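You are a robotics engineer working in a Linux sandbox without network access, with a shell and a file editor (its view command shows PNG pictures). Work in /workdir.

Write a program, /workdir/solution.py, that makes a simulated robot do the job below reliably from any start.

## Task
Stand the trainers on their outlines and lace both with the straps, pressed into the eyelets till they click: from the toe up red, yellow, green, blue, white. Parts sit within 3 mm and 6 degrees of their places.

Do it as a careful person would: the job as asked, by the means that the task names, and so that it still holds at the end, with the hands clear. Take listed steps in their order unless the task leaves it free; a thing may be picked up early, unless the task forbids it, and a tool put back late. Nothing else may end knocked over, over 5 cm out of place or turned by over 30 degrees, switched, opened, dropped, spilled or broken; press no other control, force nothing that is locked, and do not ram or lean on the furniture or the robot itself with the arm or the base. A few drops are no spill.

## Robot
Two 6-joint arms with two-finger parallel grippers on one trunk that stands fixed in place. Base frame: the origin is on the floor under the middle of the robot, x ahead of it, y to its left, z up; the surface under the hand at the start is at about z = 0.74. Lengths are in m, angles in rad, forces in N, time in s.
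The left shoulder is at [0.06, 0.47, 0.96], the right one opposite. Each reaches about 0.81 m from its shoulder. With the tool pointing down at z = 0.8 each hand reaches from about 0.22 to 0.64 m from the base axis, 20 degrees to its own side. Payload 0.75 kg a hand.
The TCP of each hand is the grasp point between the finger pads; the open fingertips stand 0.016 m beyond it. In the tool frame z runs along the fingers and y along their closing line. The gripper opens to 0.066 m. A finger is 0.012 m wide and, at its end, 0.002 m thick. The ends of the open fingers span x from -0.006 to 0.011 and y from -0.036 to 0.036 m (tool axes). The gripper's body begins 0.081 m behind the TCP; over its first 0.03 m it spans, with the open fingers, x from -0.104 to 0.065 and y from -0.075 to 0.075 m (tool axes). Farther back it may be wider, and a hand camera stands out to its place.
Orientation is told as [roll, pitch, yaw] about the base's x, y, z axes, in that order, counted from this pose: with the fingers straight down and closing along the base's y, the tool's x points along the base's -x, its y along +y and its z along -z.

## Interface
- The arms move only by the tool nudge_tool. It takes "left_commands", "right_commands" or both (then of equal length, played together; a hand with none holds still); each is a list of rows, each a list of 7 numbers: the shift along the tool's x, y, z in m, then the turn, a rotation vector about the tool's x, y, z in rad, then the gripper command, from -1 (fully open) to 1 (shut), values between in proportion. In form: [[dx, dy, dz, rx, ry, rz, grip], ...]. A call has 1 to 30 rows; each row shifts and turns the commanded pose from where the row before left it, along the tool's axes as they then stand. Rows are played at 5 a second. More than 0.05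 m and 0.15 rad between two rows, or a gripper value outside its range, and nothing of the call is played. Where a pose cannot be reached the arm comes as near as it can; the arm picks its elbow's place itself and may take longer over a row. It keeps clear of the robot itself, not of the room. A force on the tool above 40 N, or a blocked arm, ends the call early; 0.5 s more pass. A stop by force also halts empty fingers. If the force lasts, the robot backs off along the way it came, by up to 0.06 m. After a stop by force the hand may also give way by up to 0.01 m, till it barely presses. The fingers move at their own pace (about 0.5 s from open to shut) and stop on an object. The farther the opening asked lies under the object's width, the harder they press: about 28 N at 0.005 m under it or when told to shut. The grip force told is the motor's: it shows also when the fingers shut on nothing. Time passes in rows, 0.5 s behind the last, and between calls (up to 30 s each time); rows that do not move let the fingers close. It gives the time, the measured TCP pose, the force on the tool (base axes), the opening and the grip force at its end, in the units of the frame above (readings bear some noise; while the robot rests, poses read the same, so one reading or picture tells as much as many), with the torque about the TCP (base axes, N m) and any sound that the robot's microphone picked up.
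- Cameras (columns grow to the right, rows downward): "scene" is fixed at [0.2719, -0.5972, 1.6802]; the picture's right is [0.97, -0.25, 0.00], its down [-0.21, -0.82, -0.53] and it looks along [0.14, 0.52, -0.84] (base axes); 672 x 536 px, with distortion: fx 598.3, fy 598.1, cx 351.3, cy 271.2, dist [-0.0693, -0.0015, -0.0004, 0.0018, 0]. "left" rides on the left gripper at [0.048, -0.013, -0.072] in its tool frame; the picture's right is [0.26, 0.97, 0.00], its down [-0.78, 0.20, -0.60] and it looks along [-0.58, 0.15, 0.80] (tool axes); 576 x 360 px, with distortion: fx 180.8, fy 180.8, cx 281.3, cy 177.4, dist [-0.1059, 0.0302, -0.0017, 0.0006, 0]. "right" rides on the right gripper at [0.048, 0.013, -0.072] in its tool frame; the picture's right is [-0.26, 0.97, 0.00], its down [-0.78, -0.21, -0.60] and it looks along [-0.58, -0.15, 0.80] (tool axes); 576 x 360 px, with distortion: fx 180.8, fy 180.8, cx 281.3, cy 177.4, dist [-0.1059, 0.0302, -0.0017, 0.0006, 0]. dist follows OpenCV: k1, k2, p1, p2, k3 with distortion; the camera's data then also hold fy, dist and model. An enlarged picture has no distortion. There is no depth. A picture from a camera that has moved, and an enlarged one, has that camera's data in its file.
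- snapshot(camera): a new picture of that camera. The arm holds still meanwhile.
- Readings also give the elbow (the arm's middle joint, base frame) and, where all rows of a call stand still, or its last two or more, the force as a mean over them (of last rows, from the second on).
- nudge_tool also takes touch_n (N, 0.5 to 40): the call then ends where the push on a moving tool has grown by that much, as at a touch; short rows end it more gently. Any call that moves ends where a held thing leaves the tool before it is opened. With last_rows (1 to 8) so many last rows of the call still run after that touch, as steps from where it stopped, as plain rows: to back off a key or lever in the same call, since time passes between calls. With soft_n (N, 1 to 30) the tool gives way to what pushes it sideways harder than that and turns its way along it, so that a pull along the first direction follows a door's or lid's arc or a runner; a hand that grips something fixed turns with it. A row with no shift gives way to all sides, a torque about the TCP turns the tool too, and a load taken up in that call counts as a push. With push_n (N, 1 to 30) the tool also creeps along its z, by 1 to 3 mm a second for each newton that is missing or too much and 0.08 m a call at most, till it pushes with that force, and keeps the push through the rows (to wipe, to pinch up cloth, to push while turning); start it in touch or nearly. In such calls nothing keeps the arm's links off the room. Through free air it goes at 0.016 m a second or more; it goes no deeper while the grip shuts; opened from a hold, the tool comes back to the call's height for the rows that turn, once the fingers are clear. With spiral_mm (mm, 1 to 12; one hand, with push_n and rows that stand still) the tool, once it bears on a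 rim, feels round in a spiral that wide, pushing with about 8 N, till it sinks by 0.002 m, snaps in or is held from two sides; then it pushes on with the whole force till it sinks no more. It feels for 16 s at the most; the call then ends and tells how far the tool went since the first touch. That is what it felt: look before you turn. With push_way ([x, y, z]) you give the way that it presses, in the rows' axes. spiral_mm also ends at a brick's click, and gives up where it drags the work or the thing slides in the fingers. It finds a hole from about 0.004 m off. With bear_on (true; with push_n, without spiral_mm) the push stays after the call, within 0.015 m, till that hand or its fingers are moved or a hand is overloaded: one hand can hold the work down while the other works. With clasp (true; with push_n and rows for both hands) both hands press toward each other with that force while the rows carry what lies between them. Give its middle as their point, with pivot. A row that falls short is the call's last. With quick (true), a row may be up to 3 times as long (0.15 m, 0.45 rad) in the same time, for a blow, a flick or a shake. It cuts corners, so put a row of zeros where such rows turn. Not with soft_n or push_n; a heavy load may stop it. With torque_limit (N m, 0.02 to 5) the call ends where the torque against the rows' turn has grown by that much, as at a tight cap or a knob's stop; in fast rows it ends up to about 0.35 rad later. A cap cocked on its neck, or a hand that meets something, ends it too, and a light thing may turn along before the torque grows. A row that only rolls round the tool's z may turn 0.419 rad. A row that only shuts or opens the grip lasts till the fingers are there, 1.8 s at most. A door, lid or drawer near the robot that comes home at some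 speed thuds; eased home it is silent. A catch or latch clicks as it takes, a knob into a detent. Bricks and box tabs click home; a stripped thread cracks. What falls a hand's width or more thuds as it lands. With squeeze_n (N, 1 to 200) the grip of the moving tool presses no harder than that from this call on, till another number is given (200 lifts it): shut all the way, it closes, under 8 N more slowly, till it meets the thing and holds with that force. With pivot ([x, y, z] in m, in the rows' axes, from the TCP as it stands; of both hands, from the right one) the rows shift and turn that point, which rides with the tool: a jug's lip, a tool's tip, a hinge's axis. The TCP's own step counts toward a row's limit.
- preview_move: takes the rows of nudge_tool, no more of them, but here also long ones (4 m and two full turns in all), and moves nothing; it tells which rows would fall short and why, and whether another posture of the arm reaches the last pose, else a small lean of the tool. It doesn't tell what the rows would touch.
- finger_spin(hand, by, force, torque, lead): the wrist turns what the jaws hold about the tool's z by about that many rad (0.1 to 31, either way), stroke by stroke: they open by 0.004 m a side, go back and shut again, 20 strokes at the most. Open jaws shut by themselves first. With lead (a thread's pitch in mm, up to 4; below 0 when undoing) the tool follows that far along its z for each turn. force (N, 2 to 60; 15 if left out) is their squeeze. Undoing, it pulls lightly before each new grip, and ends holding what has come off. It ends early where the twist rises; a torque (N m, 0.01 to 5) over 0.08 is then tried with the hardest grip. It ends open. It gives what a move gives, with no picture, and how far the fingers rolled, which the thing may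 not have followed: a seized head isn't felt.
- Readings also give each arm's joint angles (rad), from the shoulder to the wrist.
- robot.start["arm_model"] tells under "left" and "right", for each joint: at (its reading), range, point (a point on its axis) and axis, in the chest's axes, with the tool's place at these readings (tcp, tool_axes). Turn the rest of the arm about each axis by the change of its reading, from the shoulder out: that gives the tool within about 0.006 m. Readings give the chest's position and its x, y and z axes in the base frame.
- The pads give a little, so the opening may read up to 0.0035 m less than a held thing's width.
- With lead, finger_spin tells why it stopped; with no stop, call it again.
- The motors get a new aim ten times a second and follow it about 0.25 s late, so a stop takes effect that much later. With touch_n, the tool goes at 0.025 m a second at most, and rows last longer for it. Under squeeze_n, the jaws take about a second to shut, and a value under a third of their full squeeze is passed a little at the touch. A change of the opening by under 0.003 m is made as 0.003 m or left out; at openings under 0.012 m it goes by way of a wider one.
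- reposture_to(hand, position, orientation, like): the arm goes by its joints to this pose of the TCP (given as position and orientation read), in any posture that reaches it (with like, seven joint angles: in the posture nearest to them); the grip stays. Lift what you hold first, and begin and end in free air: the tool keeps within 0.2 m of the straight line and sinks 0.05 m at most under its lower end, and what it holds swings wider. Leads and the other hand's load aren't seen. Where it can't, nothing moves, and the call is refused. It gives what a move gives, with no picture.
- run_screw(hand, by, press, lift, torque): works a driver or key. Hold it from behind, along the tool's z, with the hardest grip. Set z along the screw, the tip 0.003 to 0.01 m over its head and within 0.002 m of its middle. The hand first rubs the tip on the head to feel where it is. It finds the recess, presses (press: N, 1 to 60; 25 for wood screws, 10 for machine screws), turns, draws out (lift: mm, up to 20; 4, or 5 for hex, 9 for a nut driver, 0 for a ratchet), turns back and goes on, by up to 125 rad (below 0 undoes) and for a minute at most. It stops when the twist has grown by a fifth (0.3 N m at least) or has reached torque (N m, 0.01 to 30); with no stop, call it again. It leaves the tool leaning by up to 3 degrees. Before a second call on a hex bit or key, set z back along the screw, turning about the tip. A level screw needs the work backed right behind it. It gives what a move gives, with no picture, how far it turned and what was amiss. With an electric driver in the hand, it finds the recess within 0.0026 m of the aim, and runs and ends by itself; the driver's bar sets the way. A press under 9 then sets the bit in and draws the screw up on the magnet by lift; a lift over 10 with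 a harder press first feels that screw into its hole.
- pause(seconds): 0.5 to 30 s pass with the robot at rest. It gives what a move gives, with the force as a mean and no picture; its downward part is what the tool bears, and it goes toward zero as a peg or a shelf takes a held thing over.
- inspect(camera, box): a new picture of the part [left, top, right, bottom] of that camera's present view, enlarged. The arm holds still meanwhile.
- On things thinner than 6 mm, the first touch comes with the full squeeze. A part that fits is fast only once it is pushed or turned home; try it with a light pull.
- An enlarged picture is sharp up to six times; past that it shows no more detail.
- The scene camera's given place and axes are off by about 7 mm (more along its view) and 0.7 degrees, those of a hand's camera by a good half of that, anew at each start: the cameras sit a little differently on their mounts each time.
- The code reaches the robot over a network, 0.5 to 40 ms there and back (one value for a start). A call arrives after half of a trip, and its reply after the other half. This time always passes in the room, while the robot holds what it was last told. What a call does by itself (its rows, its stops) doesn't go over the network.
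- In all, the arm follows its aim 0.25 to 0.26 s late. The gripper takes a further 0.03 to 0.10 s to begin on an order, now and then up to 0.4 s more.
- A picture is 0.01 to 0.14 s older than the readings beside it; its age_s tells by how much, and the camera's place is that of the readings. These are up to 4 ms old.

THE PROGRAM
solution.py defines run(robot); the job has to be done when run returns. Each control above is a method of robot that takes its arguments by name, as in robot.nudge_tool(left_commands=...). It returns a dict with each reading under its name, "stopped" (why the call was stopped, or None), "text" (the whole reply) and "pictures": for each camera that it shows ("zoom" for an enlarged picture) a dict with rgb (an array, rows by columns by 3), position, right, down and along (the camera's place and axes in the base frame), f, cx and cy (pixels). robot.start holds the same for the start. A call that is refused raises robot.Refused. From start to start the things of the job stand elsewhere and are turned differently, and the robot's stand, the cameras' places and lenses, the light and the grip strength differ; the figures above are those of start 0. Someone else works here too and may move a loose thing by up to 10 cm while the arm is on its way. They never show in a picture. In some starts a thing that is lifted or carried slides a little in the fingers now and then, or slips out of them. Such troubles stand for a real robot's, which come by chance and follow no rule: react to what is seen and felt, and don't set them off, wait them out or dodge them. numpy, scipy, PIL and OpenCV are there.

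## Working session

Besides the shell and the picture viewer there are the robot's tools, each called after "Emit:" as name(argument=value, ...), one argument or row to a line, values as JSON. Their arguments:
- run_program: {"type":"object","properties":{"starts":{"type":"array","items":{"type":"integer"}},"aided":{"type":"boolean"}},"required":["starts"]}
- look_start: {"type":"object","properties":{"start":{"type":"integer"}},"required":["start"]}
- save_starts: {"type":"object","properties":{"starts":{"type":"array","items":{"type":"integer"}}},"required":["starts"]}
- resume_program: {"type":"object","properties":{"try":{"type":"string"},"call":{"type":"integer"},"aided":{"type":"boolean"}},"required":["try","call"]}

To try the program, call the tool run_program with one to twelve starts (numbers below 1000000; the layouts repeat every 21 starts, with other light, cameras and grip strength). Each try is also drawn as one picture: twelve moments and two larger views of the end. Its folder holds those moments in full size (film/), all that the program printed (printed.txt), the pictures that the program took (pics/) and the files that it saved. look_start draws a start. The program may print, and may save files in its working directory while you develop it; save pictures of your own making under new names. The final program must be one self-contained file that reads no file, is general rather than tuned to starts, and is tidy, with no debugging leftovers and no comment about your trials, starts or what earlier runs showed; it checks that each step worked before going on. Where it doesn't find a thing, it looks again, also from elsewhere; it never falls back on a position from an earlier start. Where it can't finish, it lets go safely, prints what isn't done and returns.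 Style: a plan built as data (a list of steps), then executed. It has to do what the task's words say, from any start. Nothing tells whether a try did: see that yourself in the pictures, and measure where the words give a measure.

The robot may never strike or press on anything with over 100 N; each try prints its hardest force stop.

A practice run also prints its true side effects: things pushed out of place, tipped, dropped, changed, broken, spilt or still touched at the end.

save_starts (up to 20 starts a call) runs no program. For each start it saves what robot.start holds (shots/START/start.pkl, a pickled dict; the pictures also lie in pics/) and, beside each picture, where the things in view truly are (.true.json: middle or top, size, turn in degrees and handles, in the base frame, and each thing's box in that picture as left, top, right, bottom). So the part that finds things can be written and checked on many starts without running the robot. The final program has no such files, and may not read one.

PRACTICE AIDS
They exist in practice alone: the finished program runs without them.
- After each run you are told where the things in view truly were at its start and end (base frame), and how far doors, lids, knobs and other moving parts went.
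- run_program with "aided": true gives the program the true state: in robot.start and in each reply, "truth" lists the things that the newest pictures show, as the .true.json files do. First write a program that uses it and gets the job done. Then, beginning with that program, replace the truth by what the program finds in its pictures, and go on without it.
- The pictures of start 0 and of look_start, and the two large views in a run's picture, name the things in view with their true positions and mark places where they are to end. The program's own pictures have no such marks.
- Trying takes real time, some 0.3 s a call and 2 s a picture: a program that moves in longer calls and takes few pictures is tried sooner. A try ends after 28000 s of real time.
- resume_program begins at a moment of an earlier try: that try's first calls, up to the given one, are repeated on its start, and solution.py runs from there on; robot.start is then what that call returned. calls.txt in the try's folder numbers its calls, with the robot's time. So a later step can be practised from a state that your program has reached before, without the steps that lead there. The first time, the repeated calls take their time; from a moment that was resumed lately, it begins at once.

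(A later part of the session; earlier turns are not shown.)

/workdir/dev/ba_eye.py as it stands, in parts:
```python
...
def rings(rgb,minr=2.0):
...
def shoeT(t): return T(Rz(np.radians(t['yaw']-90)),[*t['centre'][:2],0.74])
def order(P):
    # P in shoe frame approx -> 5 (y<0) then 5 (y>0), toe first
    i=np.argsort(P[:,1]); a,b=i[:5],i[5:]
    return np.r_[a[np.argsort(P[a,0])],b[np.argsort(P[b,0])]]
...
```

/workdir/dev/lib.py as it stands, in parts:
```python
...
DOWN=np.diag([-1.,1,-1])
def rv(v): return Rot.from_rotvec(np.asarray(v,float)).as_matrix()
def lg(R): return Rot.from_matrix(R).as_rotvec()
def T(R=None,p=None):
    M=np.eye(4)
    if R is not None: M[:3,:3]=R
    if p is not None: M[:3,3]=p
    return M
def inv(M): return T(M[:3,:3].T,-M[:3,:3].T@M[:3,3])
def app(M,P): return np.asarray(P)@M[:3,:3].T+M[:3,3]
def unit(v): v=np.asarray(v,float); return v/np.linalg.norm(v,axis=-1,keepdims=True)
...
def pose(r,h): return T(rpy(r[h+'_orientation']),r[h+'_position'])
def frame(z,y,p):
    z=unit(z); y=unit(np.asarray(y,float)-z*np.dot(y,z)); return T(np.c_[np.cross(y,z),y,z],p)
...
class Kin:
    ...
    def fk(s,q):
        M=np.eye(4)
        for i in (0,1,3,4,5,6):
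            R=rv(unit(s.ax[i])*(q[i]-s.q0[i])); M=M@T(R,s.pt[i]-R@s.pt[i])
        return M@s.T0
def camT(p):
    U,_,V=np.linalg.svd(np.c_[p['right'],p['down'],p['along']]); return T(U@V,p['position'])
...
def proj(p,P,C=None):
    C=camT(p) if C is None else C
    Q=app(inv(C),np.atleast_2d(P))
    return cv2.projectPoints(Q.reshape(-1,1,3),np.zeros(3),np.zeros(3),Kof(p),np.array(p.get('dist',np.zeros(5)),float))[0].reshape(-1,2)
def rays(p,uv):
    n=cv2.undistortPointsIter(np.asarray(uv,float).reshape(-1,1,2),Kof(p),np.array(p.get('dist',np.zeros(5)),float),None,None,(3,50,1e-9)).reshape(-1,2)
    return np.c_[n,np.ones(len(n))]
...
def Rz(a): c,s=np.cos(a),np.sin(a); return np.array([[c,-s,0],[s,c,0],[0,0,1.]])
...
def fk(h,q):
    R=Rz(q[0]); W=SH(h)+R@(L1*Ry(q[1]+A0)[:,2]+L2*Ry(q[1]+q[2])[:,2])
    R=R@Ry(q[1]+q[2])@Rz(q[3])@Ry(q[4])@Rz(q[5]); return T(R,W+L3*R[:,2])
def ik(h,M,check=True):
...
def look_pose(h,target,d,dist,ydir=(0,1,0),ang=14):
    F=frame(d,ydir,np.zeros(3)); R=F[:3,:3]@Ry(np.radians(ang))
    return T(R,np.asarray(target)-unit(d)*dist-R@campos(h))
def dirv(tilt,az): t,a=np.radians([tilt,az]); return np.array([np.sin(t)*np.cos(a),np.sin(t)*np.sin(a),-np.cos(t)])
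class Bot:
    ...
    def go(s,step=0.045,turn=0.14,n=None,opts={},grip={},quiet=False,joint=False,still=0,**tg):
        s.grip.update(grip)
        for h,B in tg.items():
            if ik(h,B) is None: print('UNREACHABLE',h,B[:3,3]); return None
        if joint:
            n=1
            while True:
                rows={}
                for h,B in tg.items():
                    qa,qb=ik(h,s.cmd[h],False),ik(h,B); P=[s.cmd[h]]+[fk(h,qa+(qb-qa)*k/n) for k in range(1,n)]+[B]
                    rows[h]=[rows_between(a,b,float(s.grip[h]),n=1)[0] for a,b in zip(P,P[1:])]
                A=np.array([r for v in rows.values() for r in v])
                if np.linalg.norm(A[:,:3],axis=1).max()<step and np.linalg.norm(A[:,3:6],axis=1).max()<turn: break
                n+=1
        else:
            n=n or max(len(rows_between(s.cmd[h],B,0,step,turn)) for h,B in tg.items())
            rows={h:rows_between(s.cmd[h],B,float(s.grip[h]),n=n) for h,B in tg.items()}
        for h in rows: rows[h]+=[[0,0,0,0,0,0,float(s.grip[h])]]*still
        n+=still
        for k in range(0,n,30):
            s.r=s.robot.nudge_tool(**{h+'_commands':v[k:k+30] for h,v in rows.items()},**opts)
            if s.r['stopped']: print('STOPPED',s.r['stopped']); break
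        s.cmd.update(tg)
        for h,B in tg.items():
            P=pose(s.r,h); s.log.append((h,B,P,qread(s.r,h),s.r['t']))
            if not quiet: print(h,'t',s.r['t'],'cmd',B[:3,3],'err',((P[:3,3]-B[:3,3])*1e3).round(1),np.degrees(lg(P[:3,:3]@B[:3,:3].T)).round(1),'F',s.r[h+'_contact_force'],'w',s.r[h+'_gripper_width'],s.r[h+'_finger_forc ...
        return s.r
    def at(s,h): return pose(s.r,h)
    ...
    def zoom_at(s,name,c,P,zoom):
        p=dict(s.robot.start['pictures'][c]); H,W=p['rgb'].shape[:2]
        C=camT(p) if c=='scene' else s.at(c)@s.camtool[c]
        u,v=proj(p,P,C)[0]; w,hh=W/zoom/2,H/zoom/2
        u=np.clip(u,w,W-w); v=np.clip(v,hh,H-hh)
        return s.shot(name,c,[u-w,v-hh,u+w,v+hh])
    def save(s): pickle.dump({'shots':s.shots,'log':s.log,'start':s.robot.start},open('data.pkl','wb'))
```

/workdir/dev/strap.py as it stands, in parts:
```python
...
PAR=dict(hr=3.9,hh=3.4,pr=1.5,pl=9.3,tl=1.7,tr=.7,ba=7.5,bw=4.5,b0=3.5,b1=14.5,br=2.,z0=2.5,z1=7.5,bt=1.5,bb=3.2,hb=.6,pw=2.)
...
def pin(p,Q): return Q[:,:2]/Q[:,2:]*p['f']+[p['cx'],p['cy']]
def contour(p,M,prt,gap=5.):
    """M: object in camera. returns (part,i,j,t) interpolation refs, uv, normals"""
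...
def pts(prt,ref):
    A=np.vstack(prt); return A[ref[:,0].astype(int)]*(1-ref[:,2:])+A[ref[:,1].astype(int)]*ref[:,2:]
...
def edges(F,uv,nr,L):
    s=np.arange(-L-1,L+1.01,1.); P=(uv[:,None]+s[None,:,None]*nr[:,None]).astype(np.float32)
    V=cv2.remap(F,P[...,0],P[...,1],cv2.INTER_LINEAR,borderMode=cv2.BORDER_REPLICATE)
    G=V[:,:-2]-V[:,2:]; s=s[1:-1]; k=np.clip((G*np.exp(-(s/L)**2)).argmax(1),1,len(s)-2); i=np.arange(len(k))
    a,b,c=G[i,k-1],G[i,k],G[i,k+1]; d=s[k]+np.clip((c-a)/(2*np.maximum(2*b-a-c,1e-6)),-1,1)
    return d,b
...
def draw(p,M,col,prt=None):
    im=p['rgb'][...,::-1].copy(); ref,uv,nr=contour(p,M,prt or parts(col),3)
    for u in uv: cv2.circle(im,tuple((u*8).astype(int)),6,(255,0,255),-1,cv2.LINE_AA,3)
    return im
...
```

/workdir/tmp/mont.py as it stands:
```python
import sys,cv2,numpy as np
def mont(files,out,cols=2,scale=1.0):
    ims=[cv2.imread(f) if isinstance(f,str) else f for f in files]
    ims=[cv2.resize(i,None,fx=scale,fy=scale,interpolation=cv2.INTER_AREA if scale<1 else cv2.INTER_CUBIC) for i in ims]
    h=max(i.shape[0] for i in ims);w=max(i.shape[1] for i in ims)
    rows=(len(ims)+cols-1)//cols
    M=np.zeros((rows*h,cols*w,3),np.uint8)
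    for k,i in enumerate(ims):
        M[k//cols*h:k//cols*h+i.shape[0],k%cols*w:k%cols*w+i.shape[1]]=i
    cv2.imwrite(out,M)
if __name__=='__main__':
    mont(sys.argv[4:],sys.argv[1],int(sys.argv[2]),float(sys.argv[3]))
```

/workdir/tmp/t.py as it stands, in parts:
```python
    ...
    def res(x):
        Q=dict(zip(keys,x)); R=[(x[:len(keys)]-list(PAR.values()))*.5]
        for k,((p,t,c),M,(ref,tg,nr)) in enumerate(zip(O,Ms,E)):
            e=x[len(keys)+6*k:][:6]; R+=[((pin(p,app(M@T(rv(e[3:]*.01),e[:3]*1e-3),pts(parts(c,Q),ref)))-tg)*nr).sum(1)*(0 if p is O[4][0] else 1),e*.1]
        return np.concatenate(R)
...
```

View /workdir/tmp/a.png

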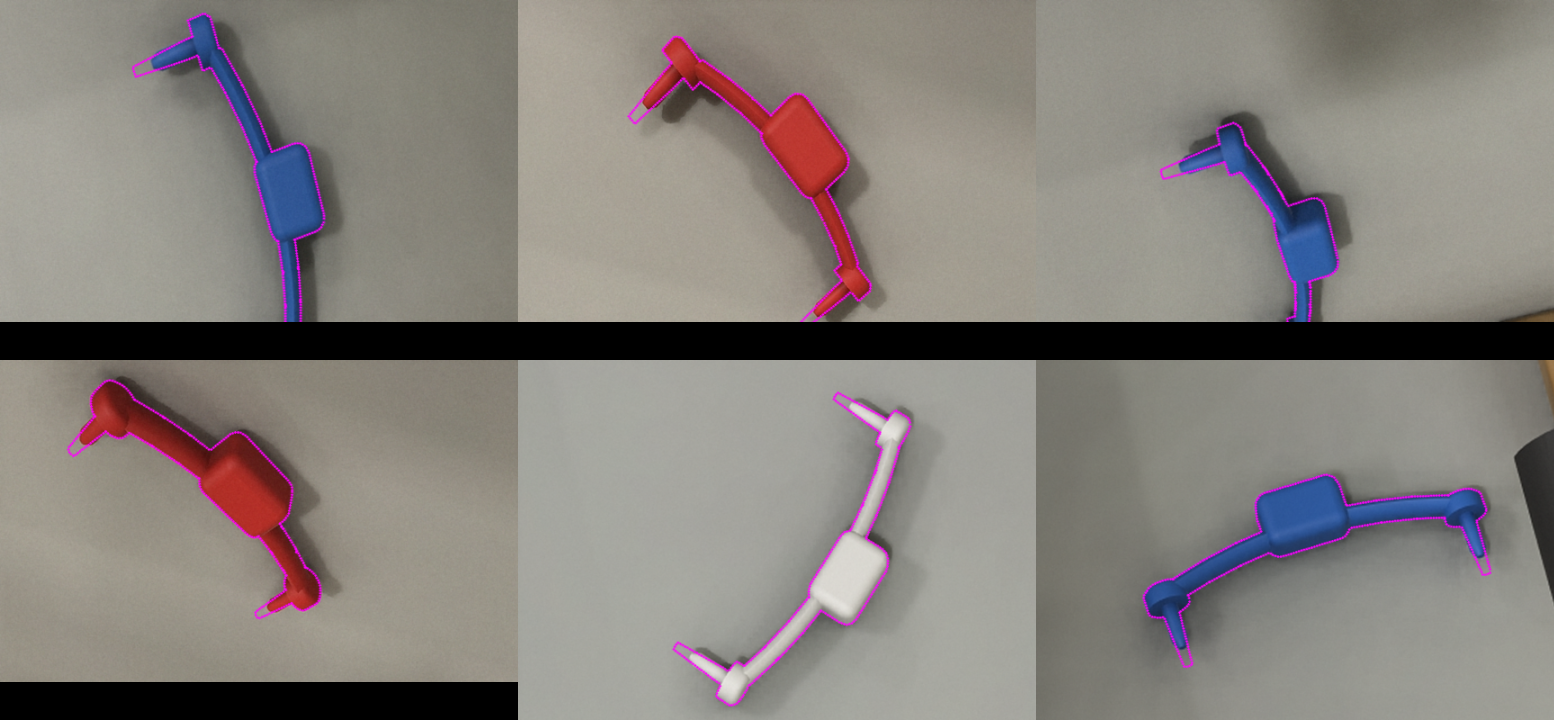

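```bash
cd /workdir; sed -i "s/^PAR=.*/PAR=dict(hr=3.9,hh=3.9,pr=1.5,pl=8.8,tl=1.6,tr=.6,ba=7.95,bw=4.5,b0=4.15,b1=14.95,br=2.4,z0=2.08,z1=7.13,bt=1.7,bb=3.23,hb=.83,pw=1.94)/" dev/strap.py; sed -i 's/list(PAR.values()))\*.5\]/list(PAR.values()))*np.array([30 if k in("tl","tr") else 2 for k in keys])]/' tmp/t.py; python3 tmp/t.py | tail -10; cd runs/007_start0;  python3 ../../tmp/mont.py ../../tmp/b.png 3 0.9 z_b0right.png z_b1right.png z_b2right.png z_b3left.png z_b4left.png z_lown.png
```

```text
0.12543084446181285
{'hr': 3.91, 'hh': 3.88, 'pr': 1.44, 'pl': 8.51, 'tl': 1.59, 'tr': 0.61, 'ba': 7.94, 'bw': 4.47, 'b0': 4.17, 'b1': 14.95, 'br': 2.41, 'z0': 2.06, 'z1': 7.11, 'bt': 1.7, 'bb': 3.23, 'hb': 0.84, 'pw': 1.94}
blue [ 0.345  -0.1547  0.7436] [ 0.0262 -0.0035  0.9997] [0.339, -0.15, 0.7445]
red [0.289  0.1738 0.7413] [-0.0405 -0.0082  0.9991] [0.286, 0.176, 0.7445]
blue [ 0.3557 -0.1599  0.748 ] [-0.0175  0.0171  0.9997] [0.339, -0.15, 0.7445]
red [0.2858 0.1648 0.7442] [-0.0099  0.0073  0.9999] [0.286, 0.176, 0.7445]
red [ 0.5371 -0.3718  0.7561] [ 0.9998 -0.0181  0.003 ] [0.525, -0.363, 0.757]
white [ 0.3495 -0.3443  0.7285] [-0.0085  0.0116  0.9999] [0.356, -0.347, 0.7445]
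blue [ 0.337  -0.151   0.7258] [-0.0004  0.0003  1.    ] [0.339, -0.15, 0.7445]
green [ 0.6958 -0.3547  0.7247] [0.0085 0.0017 1.    ] [0.697, -0.355, 0.7445]
```

View /workdir/tmp/b.png

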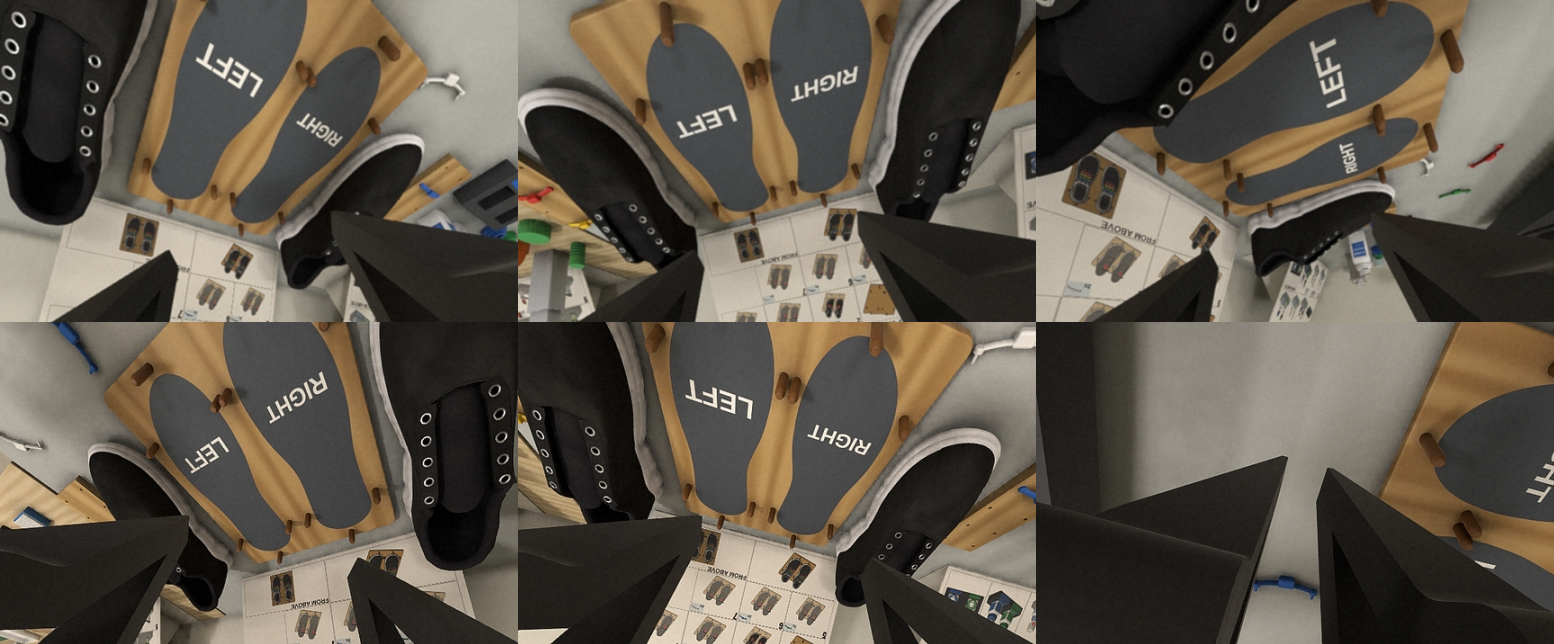

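```bash
cd /workdir; sed -i "s/^PAR=.*/PAR=dict(hr=3.9,hh=3.88,pr=1.44,pl=8.5,tl=1.6,tr=.6,ba=7.94,bw=4.47,b0=4.17,b1=14.95,br=2.4,z0=2.06,z1=7.11,bt=1.7,bb=3.23,hb=.84,pw=1.94)/" dev/strap.py
cat > solution.py <<'E'
import sys; sys.path.insert(0,'/workdir/dev')
from lib import *
def run(robot):
    b=Bot(robot); G=lambda **k:b.go(quiet=True,joint=True,**k); tr={t['name']:t for t in robot.start['truth']}
    c={'right':np.array(tr['washed left trainer']['centre']),'left':np.array(tr['washed right trainer']['centre'])}
    for h in c: c[h][2]=0.84
    sg={'right':1,'left':-1}
    for g in (-1,0.4):
        G(left=T(DOWN,[0.28,0.25,0.86]),right=T(DOWN,[0.28,-0.25,0.86]),grip={'left':g,'right':g},still=4)
        for h in c: b.zoom_at(f'tip{g}{h}',h,app(b.at(h),[0.005,0,0.016]),3.2 if g<0 else 6)
    b.grip={'left':-1,'right':-1}
    G(left=T(DOWN,[0.35,0.25,0.98]),right=T(DOWN,[0.35,-0.25,0.98]))
    b.zoom_at('s1','scene',[0.56,-0.03,0.76],2.2)
    k=0
    def view(tg):
        nonlocal k
        if G(**tg,still=3):
            for h in c: b.zoom_at(f'e{k}{h}',h,c[h],2.5)
        k+=1
    def lp(tilt,az,dist,roll=0): return {h:look_pose(h,c[h],dirv(tilt,az*sg[h]),dist,Rz(np.radians((az+roll)*sg[h]))@[0,1,0]) for h in c}
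    for a in [(20,20,0.18,0),(20,20,0.18,60),(20,20,0.18,-60),(45,0,0.17,0),(45,45,0.17,0),(50,80,0.2,0),(35,-30,0.18,0),(30,0,0.28,0),(60,10,0.22,0),(55,0,0.16,0)]:
        view(lp(*a))
    base=lp(55,0,0.16)
    for d in ([.02,0,0],[-.02,0,0],[0,.02,0],[0,-.02,0],[0,0,.02],[0,0,-.012]):
        G(**{h:T(None,d)@base[h] for h in c}); view(base)
    for w in ([.1,0,0],[-.1,0,0],[0,.1,0],[0,-.1,0],[0,0,.1],[0,0,-.1]):
        G(**{h:base[h]@T(rv(w)) for h in c}); view(base)
    b.save()
E
```

```text
(no output)
```

Emit:
run_program(
  starts=[0,4],
  aided=true,
)

```text
start 0: the program ran to its end; ended at 60 s after 83 calls; force stops 0; side effects: none; picture: runs/008_start0/film.png
truly, at the start (base frame, m): washed left trainer middle [0.566, -0.241, 0.801], turned 89.0 degrees; washed right trainer middle [0.59, 0.174, 0.801], turned 87.0 degrees; red lace strap middle [0.525, -0.363, 0.757], turned -90.0 degrees; yellow lace strap middle [0.605, -0.363, 0.757], turned -90.0 degrees; green lace strap middle [0.697, -0.355, 0.744], turned -44.0 degrees; blue lace strap middle [0.339, -0.15, 0.744], turned -175.0 degrees; white lace strap middle [0.356, -0.347, 0.744], turned 43.0 degrees; red lace strap middle [0.286, 0.176, 0.744], turned -124.0 degrees; green lace strap middle [0.307, 0.299, 0.744], turned -9.0 degrees; blue lace strap middle [0.485, 0.303, 0.757], turned -90.0 degrees; white lace strap middle [0.386, 0.144, 0.744], turned -74.0 degrees; tongue of the washed left trainer middle [0.568, -0.243, 0.828], turned to -0.0 degrees (shut 0.0, open 50.0); tongue of the washed right trainer middle [0.592, 0.175, 0.828], turned to -0.0 degrees (shut 0.0, open 50.0); pleated air filter middle [0.435, -0.53, 0.75], turned -90.0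 degrees; cartridge cap middle [0.6, -0.457, 0.753], turned -90.0 degrees; filter grille middle [0.518, -0.53, 0.747], turned -90.0 degrees
truly, at the end (base frame, m): washed left trainer middle [0.566, -0.241, 0.801], turned 89.0 degrees; washed right trainer middle [0.59, 0.174, 0.801], turned 87.0 degrees; red lace strap middle [0.525, -0.363, 0.757], turned -90.0 degrees; yellow lace strap middle [0.605, -0.363, 0.757], turned -90.0 degrees; green lace strap middle [0.697, -0.355, 0.744], turned -44.0 degrees; blue lace strap middle [0.339, -0.15, 0.744], turned -175.0 degrees; white lace strap middle [0.356, -0.347, 0.744], turned 43.0 degrees; red lace strap middle [0.286, 0.176, 0.744], turned -124.0 degrees; yellow lace strap middle [0.735, 0.288, 0.744], turned 64.0 degrees; green lace strap middle [0.307, 0.299, 0.744], turned -9.0 degrees; blue lace strap middle [0.485, 0.303, 0.757], turned -90.0 degrees; white lace strap middle [0.386, 0.144, 0.744], turned -74.0 degrees; tongue of the washed right trainer middle [0.592, 0.175, 0.828], turned to -0.0 degrees (shut 0.0, open 50.0); tongue of the washed left trainer middle [0.568, -0.243, 0.828], turned to -0.0 degrees (shut 0.0, open 50.0); blue foam bottle middle [0.53, 0.415, 0.793], turned -90.0 degrees; cartridge cap middle [0.6, -0.457, 0.753], turned -90.0 degrees
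truly, parts that move: tongue of the washed left trainer turns from 0 (shut) to 50 (open) degrees: -0 at the start, -0 to -0 on the way, -0 at the end; tongue of the washed right trainer turns from 0 (shut) to 50 (open) degrees: -0 at the start, -0 to -0 on the way, -0 at the end
UNREACHABLE left [0.5885 0.1884 0.9426]

start 4: the program ran to its end; ended at 60 s after 86 calls; force stops 0; side effects: none; picture: runs/008_start4/film.png
truly, at the start (base frame, m): washed left trainer middle [0.56, -0.246, 0.801], turned 90.0 degrees; washed right trainer middle [0.573, 0.187, 0.801], turned 93.0 degrees; red lace strap middle [0.427, -0.386, 0.757], turned -22.0 degrees; yellow lace strap middle [0.282, -0.165, 0.744], turned 78.0 degrees; green lace strap middle [0.282, -0.275, 0.744], turned 24.0 degrees; blue lace strap middle [0.723, -0.373, 0.744], turned 47.0 degrees; white lace strap middle [0.41, -0.334, 0.744], turned 51.0 degrees; red lace strap middle [0.339, 0.174, 0.744], turned 175.0 degrees; yellow lace strap middle [0.363, 0.299, 0.744], turned 125.0 degrees; green lace strap middle [0.605, 0.303, 0.757], turned -90.0 degrees; blue lace strap middle [0.728, 0.288, 0.744], turned -9.0 degrees; white lace strap middle [0.621, 0.401, 0.744], turned -100.0 degrees; tongue of the washed left trainer middle [0.562, -0.248, 0.828], turned to -0.0 degrees (shut 0.0, open 50.0); tongue of the washed right trainer middle [0.575, 0.189, 0.828], turned to -0.0 degrees (shut 0.0, open 50.0); pleated air filter middle [0.435, -0.53, 0.75], turned -90.0 degrees; cartridge cap middle [0.6, -0.457, 0.753], turned -90.0 degrees
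truly, at the end (base frame, m): washed left trainer middle [0.56, -0.246, 0.801], turned 90.0 degrees; washed right trainer middle [0.573, 0.187, 0.801], turned 93.0 degrees; red lace strap middle [0.427, -0.386, 0.757], turned -22.0 degrees; yellow lace strap middle [0.282, -0.165, 0.744], turned 78.0 degrees; green lace strap middle [0.282, -0.275, 0.744], turned 24.0 degrees; blue lace strap middle [0.723, -0.373, 0.744], turned 47.0 degrees; white lace strap middle [0.41, -0.334, 0.744], turned 51.0 degrees; red lace strap middle [0.339, 0.174, 0.744], turned 175.0 degrees; yellow lace strap middle [0.363, 0.299, 0.744], turned 125.0 degrees; green lace strap middle [0.605, 0.303, 0.757], turned -90.0 degrees; blue lace strap middle [0.728, 0.288, 0.744], turned -9.0 degrees; white lace strap middle [0.621, 0.401, 0.744], turned -100.0 degrees; tongue of the washed right trainer middle [0.575, 0.189, 0.828], turned to -0.0 degrees (shut 0.0, open 50.0); tongue of the washed left trainer middle [0.562, -0.248, 0.828], turned to -0.0 degrees (shut 0.0, open 50.0); blue foam bottle middle [0.53, 0.415, 0.793], turned -90.0 degrees; cartridge cap middle [0.6, -0.457, 0.753], turned -90.0 degrees
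truly, parts that move: tongue of the washed left trainer turns from 0 (shut) to 50 (open) degrees: -0 at the start, -0 to -0 on the way, -0 at the end; tongue of the washed right trainer turns from 0 (shut) to 50 (open) degrees: -0 at the start, -0 to -0 on the way, -0 at the end
```

```bash
cd /workdir; cat > dev/calib.py <<'E'
import sys; sys.path.insert(0,'/workdir/dev')
from ba_eye import *
EYE=np.load('/workdir/dev/eye.npy')
def eyepose(p,C,S,h):
    r=rings(p['rgb'])
    if len(r)!=10: return None
    C=inv(S)@C; dd=rays(p,r[:,:2])@C[:3,:3].T; nn=unit([-0.5,0,0.87]); P=C[:3,3]+dd*(((np.array([0,0,0.1])-C[:3,3])@nn)/(dd@nn))[:,None]
    m=np.array([1,-1,1] if h=='left' else [1,1,1]); uv=r[order(P*m),:2]; M=inv(C)
    s=least_squares(lambda e:(proj(p,EYE*m,inv(M@T(rv(e[3:]),e[:3])))-uv).ravel(),np.zeros(6),x_scale=.01)
    return M@T(rv(s.x[3:]),s.x[:3]),np.sqrt(np.mean(s.fun**2))
if __name__=='__main__':
  for run in sys.argv[1:]:
    d=pickle.load(open(f'/workdir/runs/{run}/data.pkl','rb')); tr={t['name']:t for t in d['start']['truth']}
    S={'right':shoeT(tr['washed left trainer']),'left':shoeT(tr['washed right trainer'])}
    for h in S:
        O=[]; ct=inv(pose(d['start'],h))@camT(d['start']['pictures'][h])
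        for p in d['shots']:
            if p['name'][0]=='e' and p['cam']==h:
                e=eyepose(p,camT(p),S[h],h)
                if e and e[1]<.5: O.append((p['name'],ik(h,camT(p)@inv(ct),False),e[0]))
        def res(x,out=False):
            R=[]
            for n,q,M in O:
                E=inv(M)@inv(fk(h,q+x[:6])@ct@T(rv(x[9:12]),x[6:9]))@S[h]@T(rv(x[15:18]),x[12:15])
                R.append(np.r_[app(E,[0,0,.1])-[0,0,.1],lg(E[:3,:3])])
            R=np.array(R)
            if out: return R
            return np.r_[(R/[.001,.001,.001,.004,.004,.004]).ravel(),x/np.r_[[.03]*6,[.003]*3,[.005]*3,[.0005]*3,.005,.005,.007]]
        x=least_squares(res,np.zeros(18),x_scale=.01).x; R=res(x,True)
        print(run,h,'dq',np.degrees(x[:6]).round(2),'cam',(x[6:9]*1e3).round(1),np.degrees(x[9:12]).round(2))
        print(' | '.join(f"{n[1:-len(h)]}: "+' '.join(f'{v:.1f}' for v in r[:3]*1e3)+' /'+' '.join(f'{v:.1f}' for v in np.degrees(r[3:])) for (n,q,M),r in zip(O,R)))
E
python3 dev/calib.py 008_start0 008_start4; cd runs/008_start0;  python3 ../../tmp/mont.py ../../tmp/b.png 2 1 z_tip-1left.png z_tip-1right.png z_tip0.4left.png z_tip0.4right.png
```

```text
008_start0 right dq [ 0.39 -0.44  0.68 -0.17 -1.3  -0.33] cam [-1.8 -1.4 -3.1] [-0.08  0.06  0.05]
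2: 0.1 -0.4 0.2 /0.4 -0.1 0.2 | 3: 0.1 -0.3 0.4 /-0.0 -0.1 -0.0 | 6: -0.4 0.2 -0.6 /-0.4 -0.4 -0.2 | 12: -0.2 0.4 -0.1 /-0.0 0.3 -0.1
008_start0 left dq [ 0.64 -0.03 -0.31 -1.44  0.71  0.56] cam [-0.3  0.4  2.2] [-0.19  0.04  0.05]
1: 0.7 -0.2 0.8 /0.3 -0.1 0.1 | 2: 0.3 -0.4 0.4 /-0.1 -0.2 -0.0 | 4: -0.1 -0.1 0.0 /-0.1 0.1 -0.0 | 5: 0.0 -0.5 -0.2 /-0.4 -0.0 -0.1 | 6: 0.8 -0.3 0.3 /0.3 -0.1 0.1 | 8: 0.0 0.4 -0.8 /-0.1 0.1 -0.1 | 9: -0.1 0.2 -0.2 /0.1 0.2 0.0 | 11: -0.1 0.1 -0.2 /0.1 0.1 -0.0
008_start4 right dq [-0.71 -0.41  0.27  2.4  -0.96  1.56] cam [-5.6  0.1  0.8] [ 0.03 -0.23 -0.06]
0: -0.1 -0.5 -0.2 /-0.1 -0.2 -0.0 | 1: 0.3 -0.2 0.3 /0.3 -0.2 0.0 | 2: -0.2 0.1 -0.2 /0.4 -0.1 0.2 | 3: 0.2 -0.1 0.1 /-0.1 -0.1 -0.0 | 5: 0.0 0.3 -0.8 /0.1 0.2 0.0 | 6: 0.0 -0.2 -0.0 /-0.1 -0.5 0.0 | 9: 0.1 0.2 0.2 /0.0 0.1 0.0 | 10: 0.1 0.1 0.2 /-0.1 0.1 -0.1 | 11: -0.4 -0.0 0.1 /-0.1 0.1 -0.0 | 12: -0.1 -0.1 0.1 /-0.1 0.1 -0.1 | 13: -0.2 -0.0 0.2 /-0.0 0.1 -0.0 | 14: 0.1 0.2 -0.2 /0.0 -0.0 0.1 | 15: 0.1 0.0 0.0 /0.0 0.1 -0.0 | 16: 0.1 0.2 0.2 /-0.1 0.1 -0.1 | 18: -0.1 -0.0 0.1 /0.0 0.1 -0.0
008_start4 left dq [ 0.43 -1.44  2.01 -1.84 -2.95  1.23] cam [2.1 2.1 2.8] [0.25 0.11 0.1 ]
0: -0.7 0.7 -1.1 /-0.1 -0.2 0.0 | 1: -0.5 -0.1 -0.8 /0.0 -0.2 0.0 | 2: 0.1 0.4 0.3 /-0.2 -0.3 0.0 | 3: 0.3 -0.3 0.2 /0.0 -0.2 0.1 | 6: -1.5 -0.4 -1.4 /0.3 -0.2 0.1 | 9: -0.0 0.1 0.4 /-0.1 0.0 -0.0 | 10: -0.1 -0.1 0.2 /0.0 0.0 -0.0 | 11: 0.1 -0.0 0.1 /0.0 0.0 0.0 | 12: -0.0 -0.1 0.2 /0.0 0.0 0.0 | 13: 0.1 0.0 0.4 /-0.0 0.1 -0.0 | 14: 0.3 0.1 0.1 /-0.0 0.0 -0.0 | 15: 0.1 0.0 0.3 /0.0 0.2 -0.0 | 16: 0.3 0.1 0.2 /0.1 0.1 0.0 | 17: -0.0 0.2 0.5 /0.0 0.1 0.0 | 18: 0.0 -0.1 0.3 /0.1 0.1 0.0 | 19: -0.1 0.1 0.1 /0.0 0.1 -0.0 | 20: 0.0 0.1 0.3 /-0.1 0.2 -0.1 | 21: 0.1 -0.0 0.0 /-0.0 0.1 -0.0
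```

View /workdir/tmp/b.png

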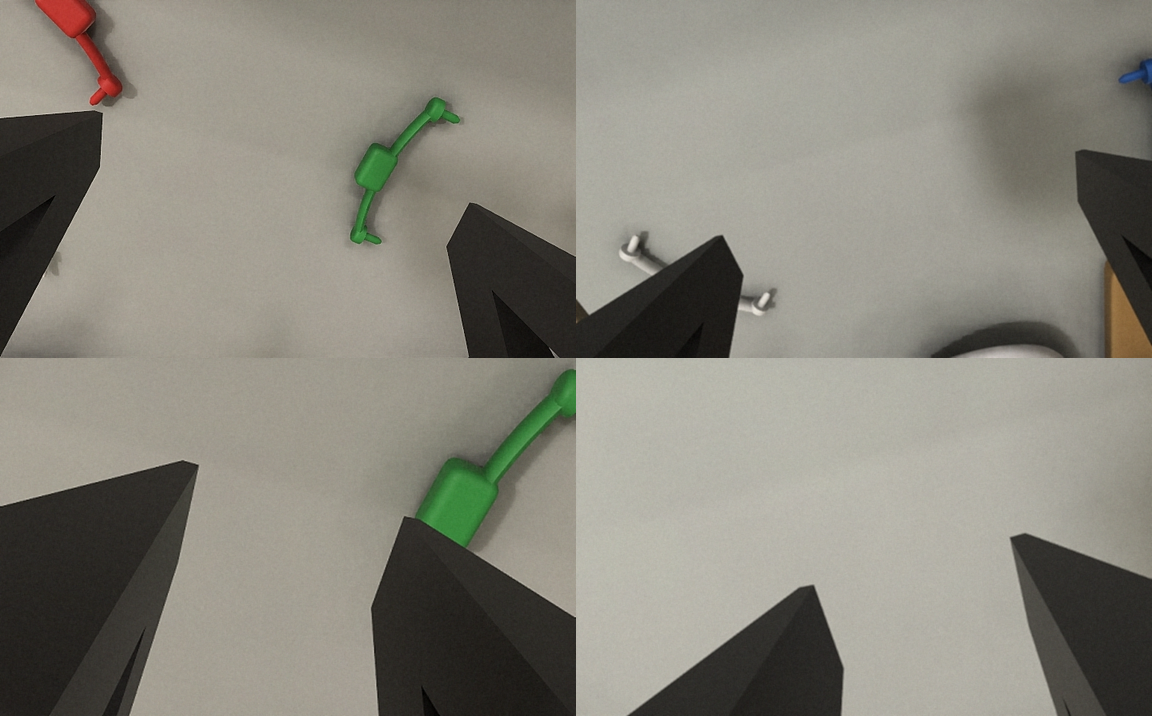

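```bash
cd /workdir; cat >> dev/strap.py <<'E'
FP=dict(xn=4.6,y0=0.,t0=1.2,si=.09,so=.38,sn=.28,sf=.28,sk=0.)
def finger_parts(w,P=FP):
    out=[]
    for e in(-1,1):
        V=[]
        for d in(0,.022):
            for x,k in((P['xn']*1e-3+P['sn']*d,P['sk']),(-P['xn']*1e-3-P['sf']*d,-P['sk'])):
                for y in(P['si']*d,P['t0']*1e-3+(P['so']+k)*d): V.append([x,e*(w/2+P['y0']*1e-3+y),.016-d])
        out.append(np.array(V))
    return out
def darkF(rgb): return -cv2.GaussianBlur(np.minimum(rgb.max(2),130).astype(np.float32),(0,0),.7)/255
def finger_coarse(p,M,w):
    F=darkF(p['rgb']); out=[]
    for P in finger_parts(w):
        m=np.zeros((F.shape[0]+300,F.shape[1]+300),np.float32); q=pin(p,app(M,P)); cv2.fillConvexPoly(m,cv2.convexHull((q+150).astype(np.int32)),1)
        k=cv2.GaussianBlur(m,(0,0),2)-cv2.GaussianBlur(m,(0,0),8); tip=q[:4].mean(0); yy,xx=np.mgrid[:m.shape[0],:m.shape[1]]; k*=np.hypot(xx-150-tip[0],yy-150-tip[1])<p['f']*.1
        Fh=cv2.GaussianBlur(F,(0,0),2)-cv2.GaussianBlur(F,(0,0),8)
        _,v,_,l=cv2.minMaxLoc(cv2.matchTemplate(k,Fh,cv2.TM_CCORR)); out.append((P[:4].mean(0),tip+150-np.array(l)))
    from scipy.optimize import least_squares
    X=np.array([o[0] for o in out]); U=np.array([o[1] for o in out])
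    return T(None,least_squares(lambda e:(pin(p,app(M,X)+e)-U).ravel(),np.zeros(3)).x)@M
E
cat > tmp/t.py <<'E'
import sys; sys.path.insert(0,'/workdir/dev'); sys.path.insert(0,'/workdir/tmp')
from strap import *; from mont import mont
from scipy.optimize import least_squares
O=[];Ms=[];G=[]
for run in('008_start0','008_start4'):
    D=pickle.load(open(f'runs/{run}/data.pkl','rb')); S={p['name']:p for p in D['shots']}
    for h in('left','right'):
        M=inv(camT(D['start']['pictures'][h]))@pose(D['start'],h); G.append(M); p=S[f'tip-1{h}']
        Ms.append(finger_coarse(p,M,p['read'][h+'_gripper_width']))
        O+=[(S[f'tip{g}{h}'],len(Ms)-1,S[f'tip{g}{h}']['read'][h+'_gripper_width']) for g in(-1,0.4)]
keys=list(FP); P=dict(FP)
for L in (20,20,14,10,6,4,4):
    E=[]
    for p,k,w in O:
        prt=finger_parts(w,P); ref,uv,nr=contour(p,Ms[k],prt,3); d,g=edges(darkF(p['rgb']),uv,nr,L); ok=(uv>2).all(1)&(uv<np.array(p['rgb'].shape[1::-1])-3).all(1)&(g>np.percentile(g,60)*.4)&(pts(prt,ref)[:,2]>-.004)
        E.append((ref[ok],(uv+nr*d[:,None])[ok],nr[ok]))
    def MM(x): return [M@T(rv(e[3:]*.01),e[:3]*1e-3) for M,e in zip(Ms,x[len(keys):].reshape(-1,6))]
    def res(x):
        Q=dict(zip(keys,x)); R=[(x[:len(keys)]-list(FP.values()))*.2]; N=MM(x)
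        for (p,k,w),(ref,tg,nr) in zip(O,E): R+=[((pin(p,app(N[k],pts(finger_parts(w,Q),ref)))-tg)*nr).sum(1)]
        R+=[lg(g[:3,:3].T@n[:3,:3])/.01 for g,n in zip(G,N)]
        return np.concatenate(R)
    s=least_squares(res,np.r_[list(P.values()),np.zeros(6*len(Ms))],loss='soft_l1',f_scale=.7,max_nfev=10)
    P=dict(zip(keys,s.x)); Ms=MM(s.x); print(np.median(abs(s.fun)),end=' ')
print({k:round(float(v),3) for k,v in P.items()},[o[2] for o in O])
for g,M in zip(G,Ms): D=inv(inv(g))@inv(M); print((D[:3,3]*1e3).round(1),np.degrees(lg(D[:3,:3])).round(2))
mont([draw(p,Ms[k],None,finger_parts(w,P)) for p,k,w in O[2:6]],'tmp/a.png',2,.8)
E
python3 tmp/t.py
```

```text
0.6850104045844281 0.6219136934608039 0.3445269856184682 0.2639048801850387 0.23062049284359865 0.2317357677281578 0.23230416995139955 {'xn': 4.953, 'y0': -0.086, 't0': 1.572, 'si': 0.089, 'so': 0.408, 'sn': 0.199, 'sf': 0.339, 'sk': 0.028} [0.066, 0.0193, 0.066, 0.0193, 0.066, 0.0194, 0.066, 0.0196]
[-0.8  4.   3.4] [ 0.02 -0.27  0.05]
[-3.8 -1.1 -1.6] [ 0.25  0.07 -0.05]
[3.5 5.  3.9] [ 0.33  0.11 -0.32]
[-6.2  3.9  3.4] [0.18 0.09 0.19]
```

View /workdir/tmp/a.png

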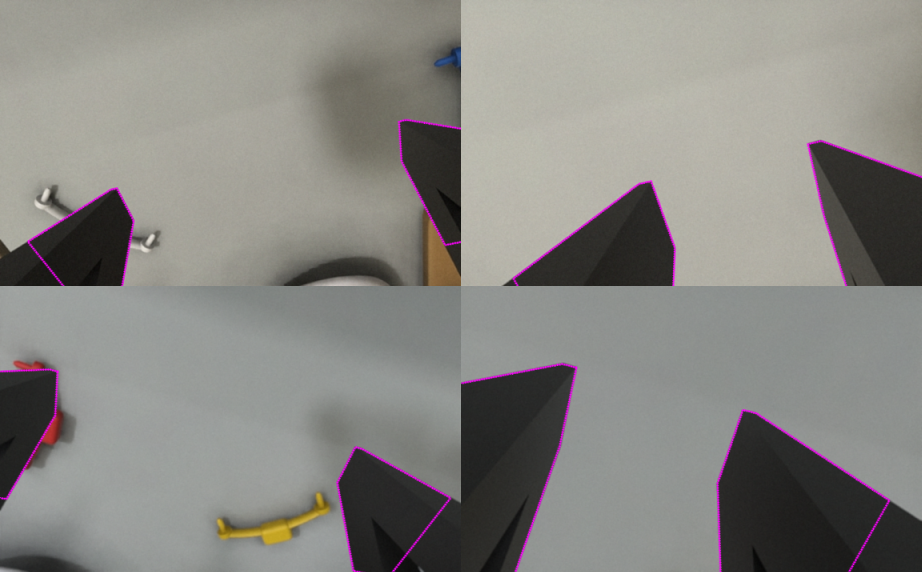

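```bash
cd /workdir
cat > tmp/t.py <<'E'
import sys; sys.path.insert(0,'/workdir/dev')
from lib import *
import collections
for run in('008_start0','008_start4','007_start0'):
    D=pickle.load(open(f'runs/{run}/data.pkl','rb'))
    for h in('left','right'):
        L=[l for l in D['log'] if l[0]==h]; qc=np.array([ik(h,l[1],False) for l in L]); qm=np.array([ik(h,l[2],False) for l in L])
        dq=np.diff(qc,axis=0); e=(qc-qm)[1:]*1e3
        print(run,h)
        for j in range(6):
            f=lambda m:np.percentile(e[m,j],[10,50,90]).round(1) if m.sum() else None
            print('  j',j,'pos',f(dq[:,j]>.03),'neg',f(dq[:,j]<-.03))
E
python3 tmp/t.py | head -28
```

```text
008_start0 left
  j 0 pos [1.5 3.1 7.4] neg [-2.5 -2.  -1.5]
  j 1 pos [ 5.6 14.3 19.6] neg [-32.7 -26.6 -20.7]
  j 2 pos [ 5.5  9.8 12.9] neg [-15.6 -10.2  -3.9]
  j 3 pos [ 7.7 16.2 23.9] neg [ 5.5  9.6 16.1]
  j 4 pos [-0.1  3.1  6.9] neg [-8.6 -5.4 -0.7]
  j 5 pos [-9.4 -3.   2.7] neg [-18.7 -11.7   0. ]
008_start0 right
  j 0 pos [-0.1  2.5  4. ] neg [-8.6 -4.9 -3.3]
  j 1 pos [ 7.  12.1 17.1] neg [-32.6 -26.9 -20.5]
  j 2 pos [ 3.9  8.8 11.7] neg [-15.2 -10.9  -7.6]
  j 3 pos [-4.2  3.7 13.9] neg [-14.   -4.7   0.7]
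  j 4 pos [1.2 5.1 7.2] neg [-9.8 -5.4 -3. ]
  j 5 pos [-4.1  1.5 11.9] neg [-17.5  -5.3   6.7]
008_start4 left
  j 0 pos [-2.4  1.6  4.7] neg [-5.2 -3.3 -0.2]
  j 1 pos [ 9.9 14.7 17.3] neg [-30.3 -25.2 -19.9]
  j 2 pos [ 6.7 11.7 21.3] neg [-17.4 -11.9  -2. ]
  j 3 pos [ 4.7 13.8 22.2] neg [ 3.9  8.4 22.1]
  j 4 pos [ 0.1  6.3 10.7] neg [-9.3 -6.4  0.9]
  j 5 pos [-12.7   0.5   9.2] neg [-17.2  -6.   -1.6]
008_start4 right
  j 0 pos [1.8 4.8 7.3] neg [-4.3 -2.9 -0.2]
  j 1 pos [ 2.9  4.9 10.6] neg [-34.  -29.4 -24.7]
  j 2 pos [12.6 16.7 23.5] neg [-11.9  -3.5   1.5]
  j 3 pos [-12.9   0.7   6.1] neg [-27.9 -15.1  -2.8]
  j 4 pos [-3.6 -0.2  4.9] neg [-17.3 -12.   -6.9]
  j 5 pos [ 1.7 16.4 29.6] neg [-6.1  0.2 16.2]
```

```bash
cd /workdir; cat > solution.py <<'E'
import sys; sys.path.insert(0,'/workdir/dev')
from lib import *
def run(robot):
    b=Bot(robot); G=lambda **k:b.go(quiet=True,joint=True,**k); out=[]
    tg={'right':frame(dirv(45,0),[0,1,0],[0.56,-0.1,0.93]),'left':frame(dirv(45,0),[0,1,0],[0.36,0.2,0.82])}
    G(**tg,still=5)
    q0={h:ik(h,tg[h]) for h in tg}; q={h:q0[h].copy() for h in tg}
    def step(d,still=0,reads=3):
        for h in q: q[h]=q[h]+d
        b.go(quiet=True,n=1,still=still,**{h:fk(h,q[h]) for h in q})
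        for k in range(reads):
            if k: b.r=robot.pause(seconds=0.5)
            out.append((b.r['t'],{h:(q[h]-q0[h],ik(h,b.at(h),False)-q0[h]) for h in q}))
    sg=np.array([1,-1,1,1,-1,1.]); s=np.array([.5,1,1,1,1,1])*sg
    for a in(.04,.01,.003,.003,-.01,-.01,-.01,-.01,-.01,-.003,-.04,.05,-.02,.02):
        step(s*a)
    pickle.dump(out,open('o.pkl','wb'))
E
```

```text
(no output)
```

Emit:
run_program(
  starts=[0],
)

```text
start 0: the program ran to its end; ended at 44 s after 43 calls; force stops 0; side effects: none; picture: runs/009_start0/film.png
truly, at the start (base frame, m): washed left trainer middle [0.566, -0.241, 0.801], turned 89.0 degrees; washed right trainer middle [0.59, 0.174, 0.801], turned 87.0 degrees; red lace strap middle [0.525, -0.363, 0.757], turned -90.0 degrees; yellow lace strap middle [0.605, -0.363, 0.757], turned -90.0 degrees; green lace strap middle [0.697, -0.355, 0.744], turned -44.0 degrees; blue lace strap middle [0.339, -0.15, 0.744], turned -175.0 degrees; white lace strap middle [0.356, -0.347, 0.744], turned 43.0 degrees; red lace strap middle [0.286, 0.176, 0.744], turned -124.0 degrees; green lace strap middle [0.307, 0.299, 0.744], turned -9.0 degrees; blue lace strap middle [0.485, 0.303, 0.757], turned -90.0 degrees; white lace strap middle [0.386, 0.144, 0.744], turned -74.0 degrees; tongue of the washed left trainer middle [0.568, -0.243, 0.828], turned to -0.0 degrees (shut 0.0, open 50.0); tongue of the washed right trainer middle [0.592, 0.175, 0.828], turned to -0.0 degrees (shut 0.0, open 50.0); pleated air filter middle [0.435, -0.53, 0.75], turned -90.0 degrees; cartridge cap middle [0.6, -0.457, 0.753], turned -90.0 degrees; filter grille middle [0.518, -0.53, 0.747], turned -90.0 degrees
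truly, at the end (base frame, m): washed left trainer middle [0.566, -0.241, 0.801], turned 89.0 degrees; washed right trainer middle [0.59, 0.174, 0.801], turned 87.0 degrees; red lace strap middle [0.525, -0.363, 0.757], turned -90.0 degrees; yellow lace strap middle [0.605, -0.363, 0.757], turned -90.0 degrees; green lace strap middle [0.697, -0.355, 0.744], turned -44.0 degrees; blue lace strap middle [0.339, -0.15, 0.744], turned -175.0 degrees; white lace strap middle [0.356, -0.347, 0.744], turned 43.0 degrees; red lace strap middle [0.286, 0.176, 0.744], turned -124.0 degrees; green lace strap middle [0.307, 0.299, 0.744], turned -9.0 degrees; blue lace strap middle [0.485, 0.303, 0.757], turned -90.0 degrees; white lace strap middle [0.386, 0.144, 0.744], turned -74.0 degrees; tongue of the washed left trainer middle [0.568, -0.243, 0.828], turned to -0.0 degrees (shut 0.0, open 50.0); tongue of the washed right trainer middle [0.592, 0.175, 0.828], turned to -0.0 degrees (shut 0.0, open 50.0); blue foam bottle middle [0.53, 0.415, 0.793], turned -90.0 degrees; leaflet middle [0.849, -0.03, 0.882], turned -90.0 degrees; green foam bottle middle [0.53, 0.505, 0.793], turned -90.0 degrees
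truly, parts that move: tongue of the washed left trainer turns from 0 (shut) to 50 (open) degrees: -0 at the start, -0 to -0 on the way, -0 at the end; tongue of the washed right trainer turns from 0 (shut) to 50 (open) degrees: -0 at the start, -0 to -0 on the way, -0 at the end
```

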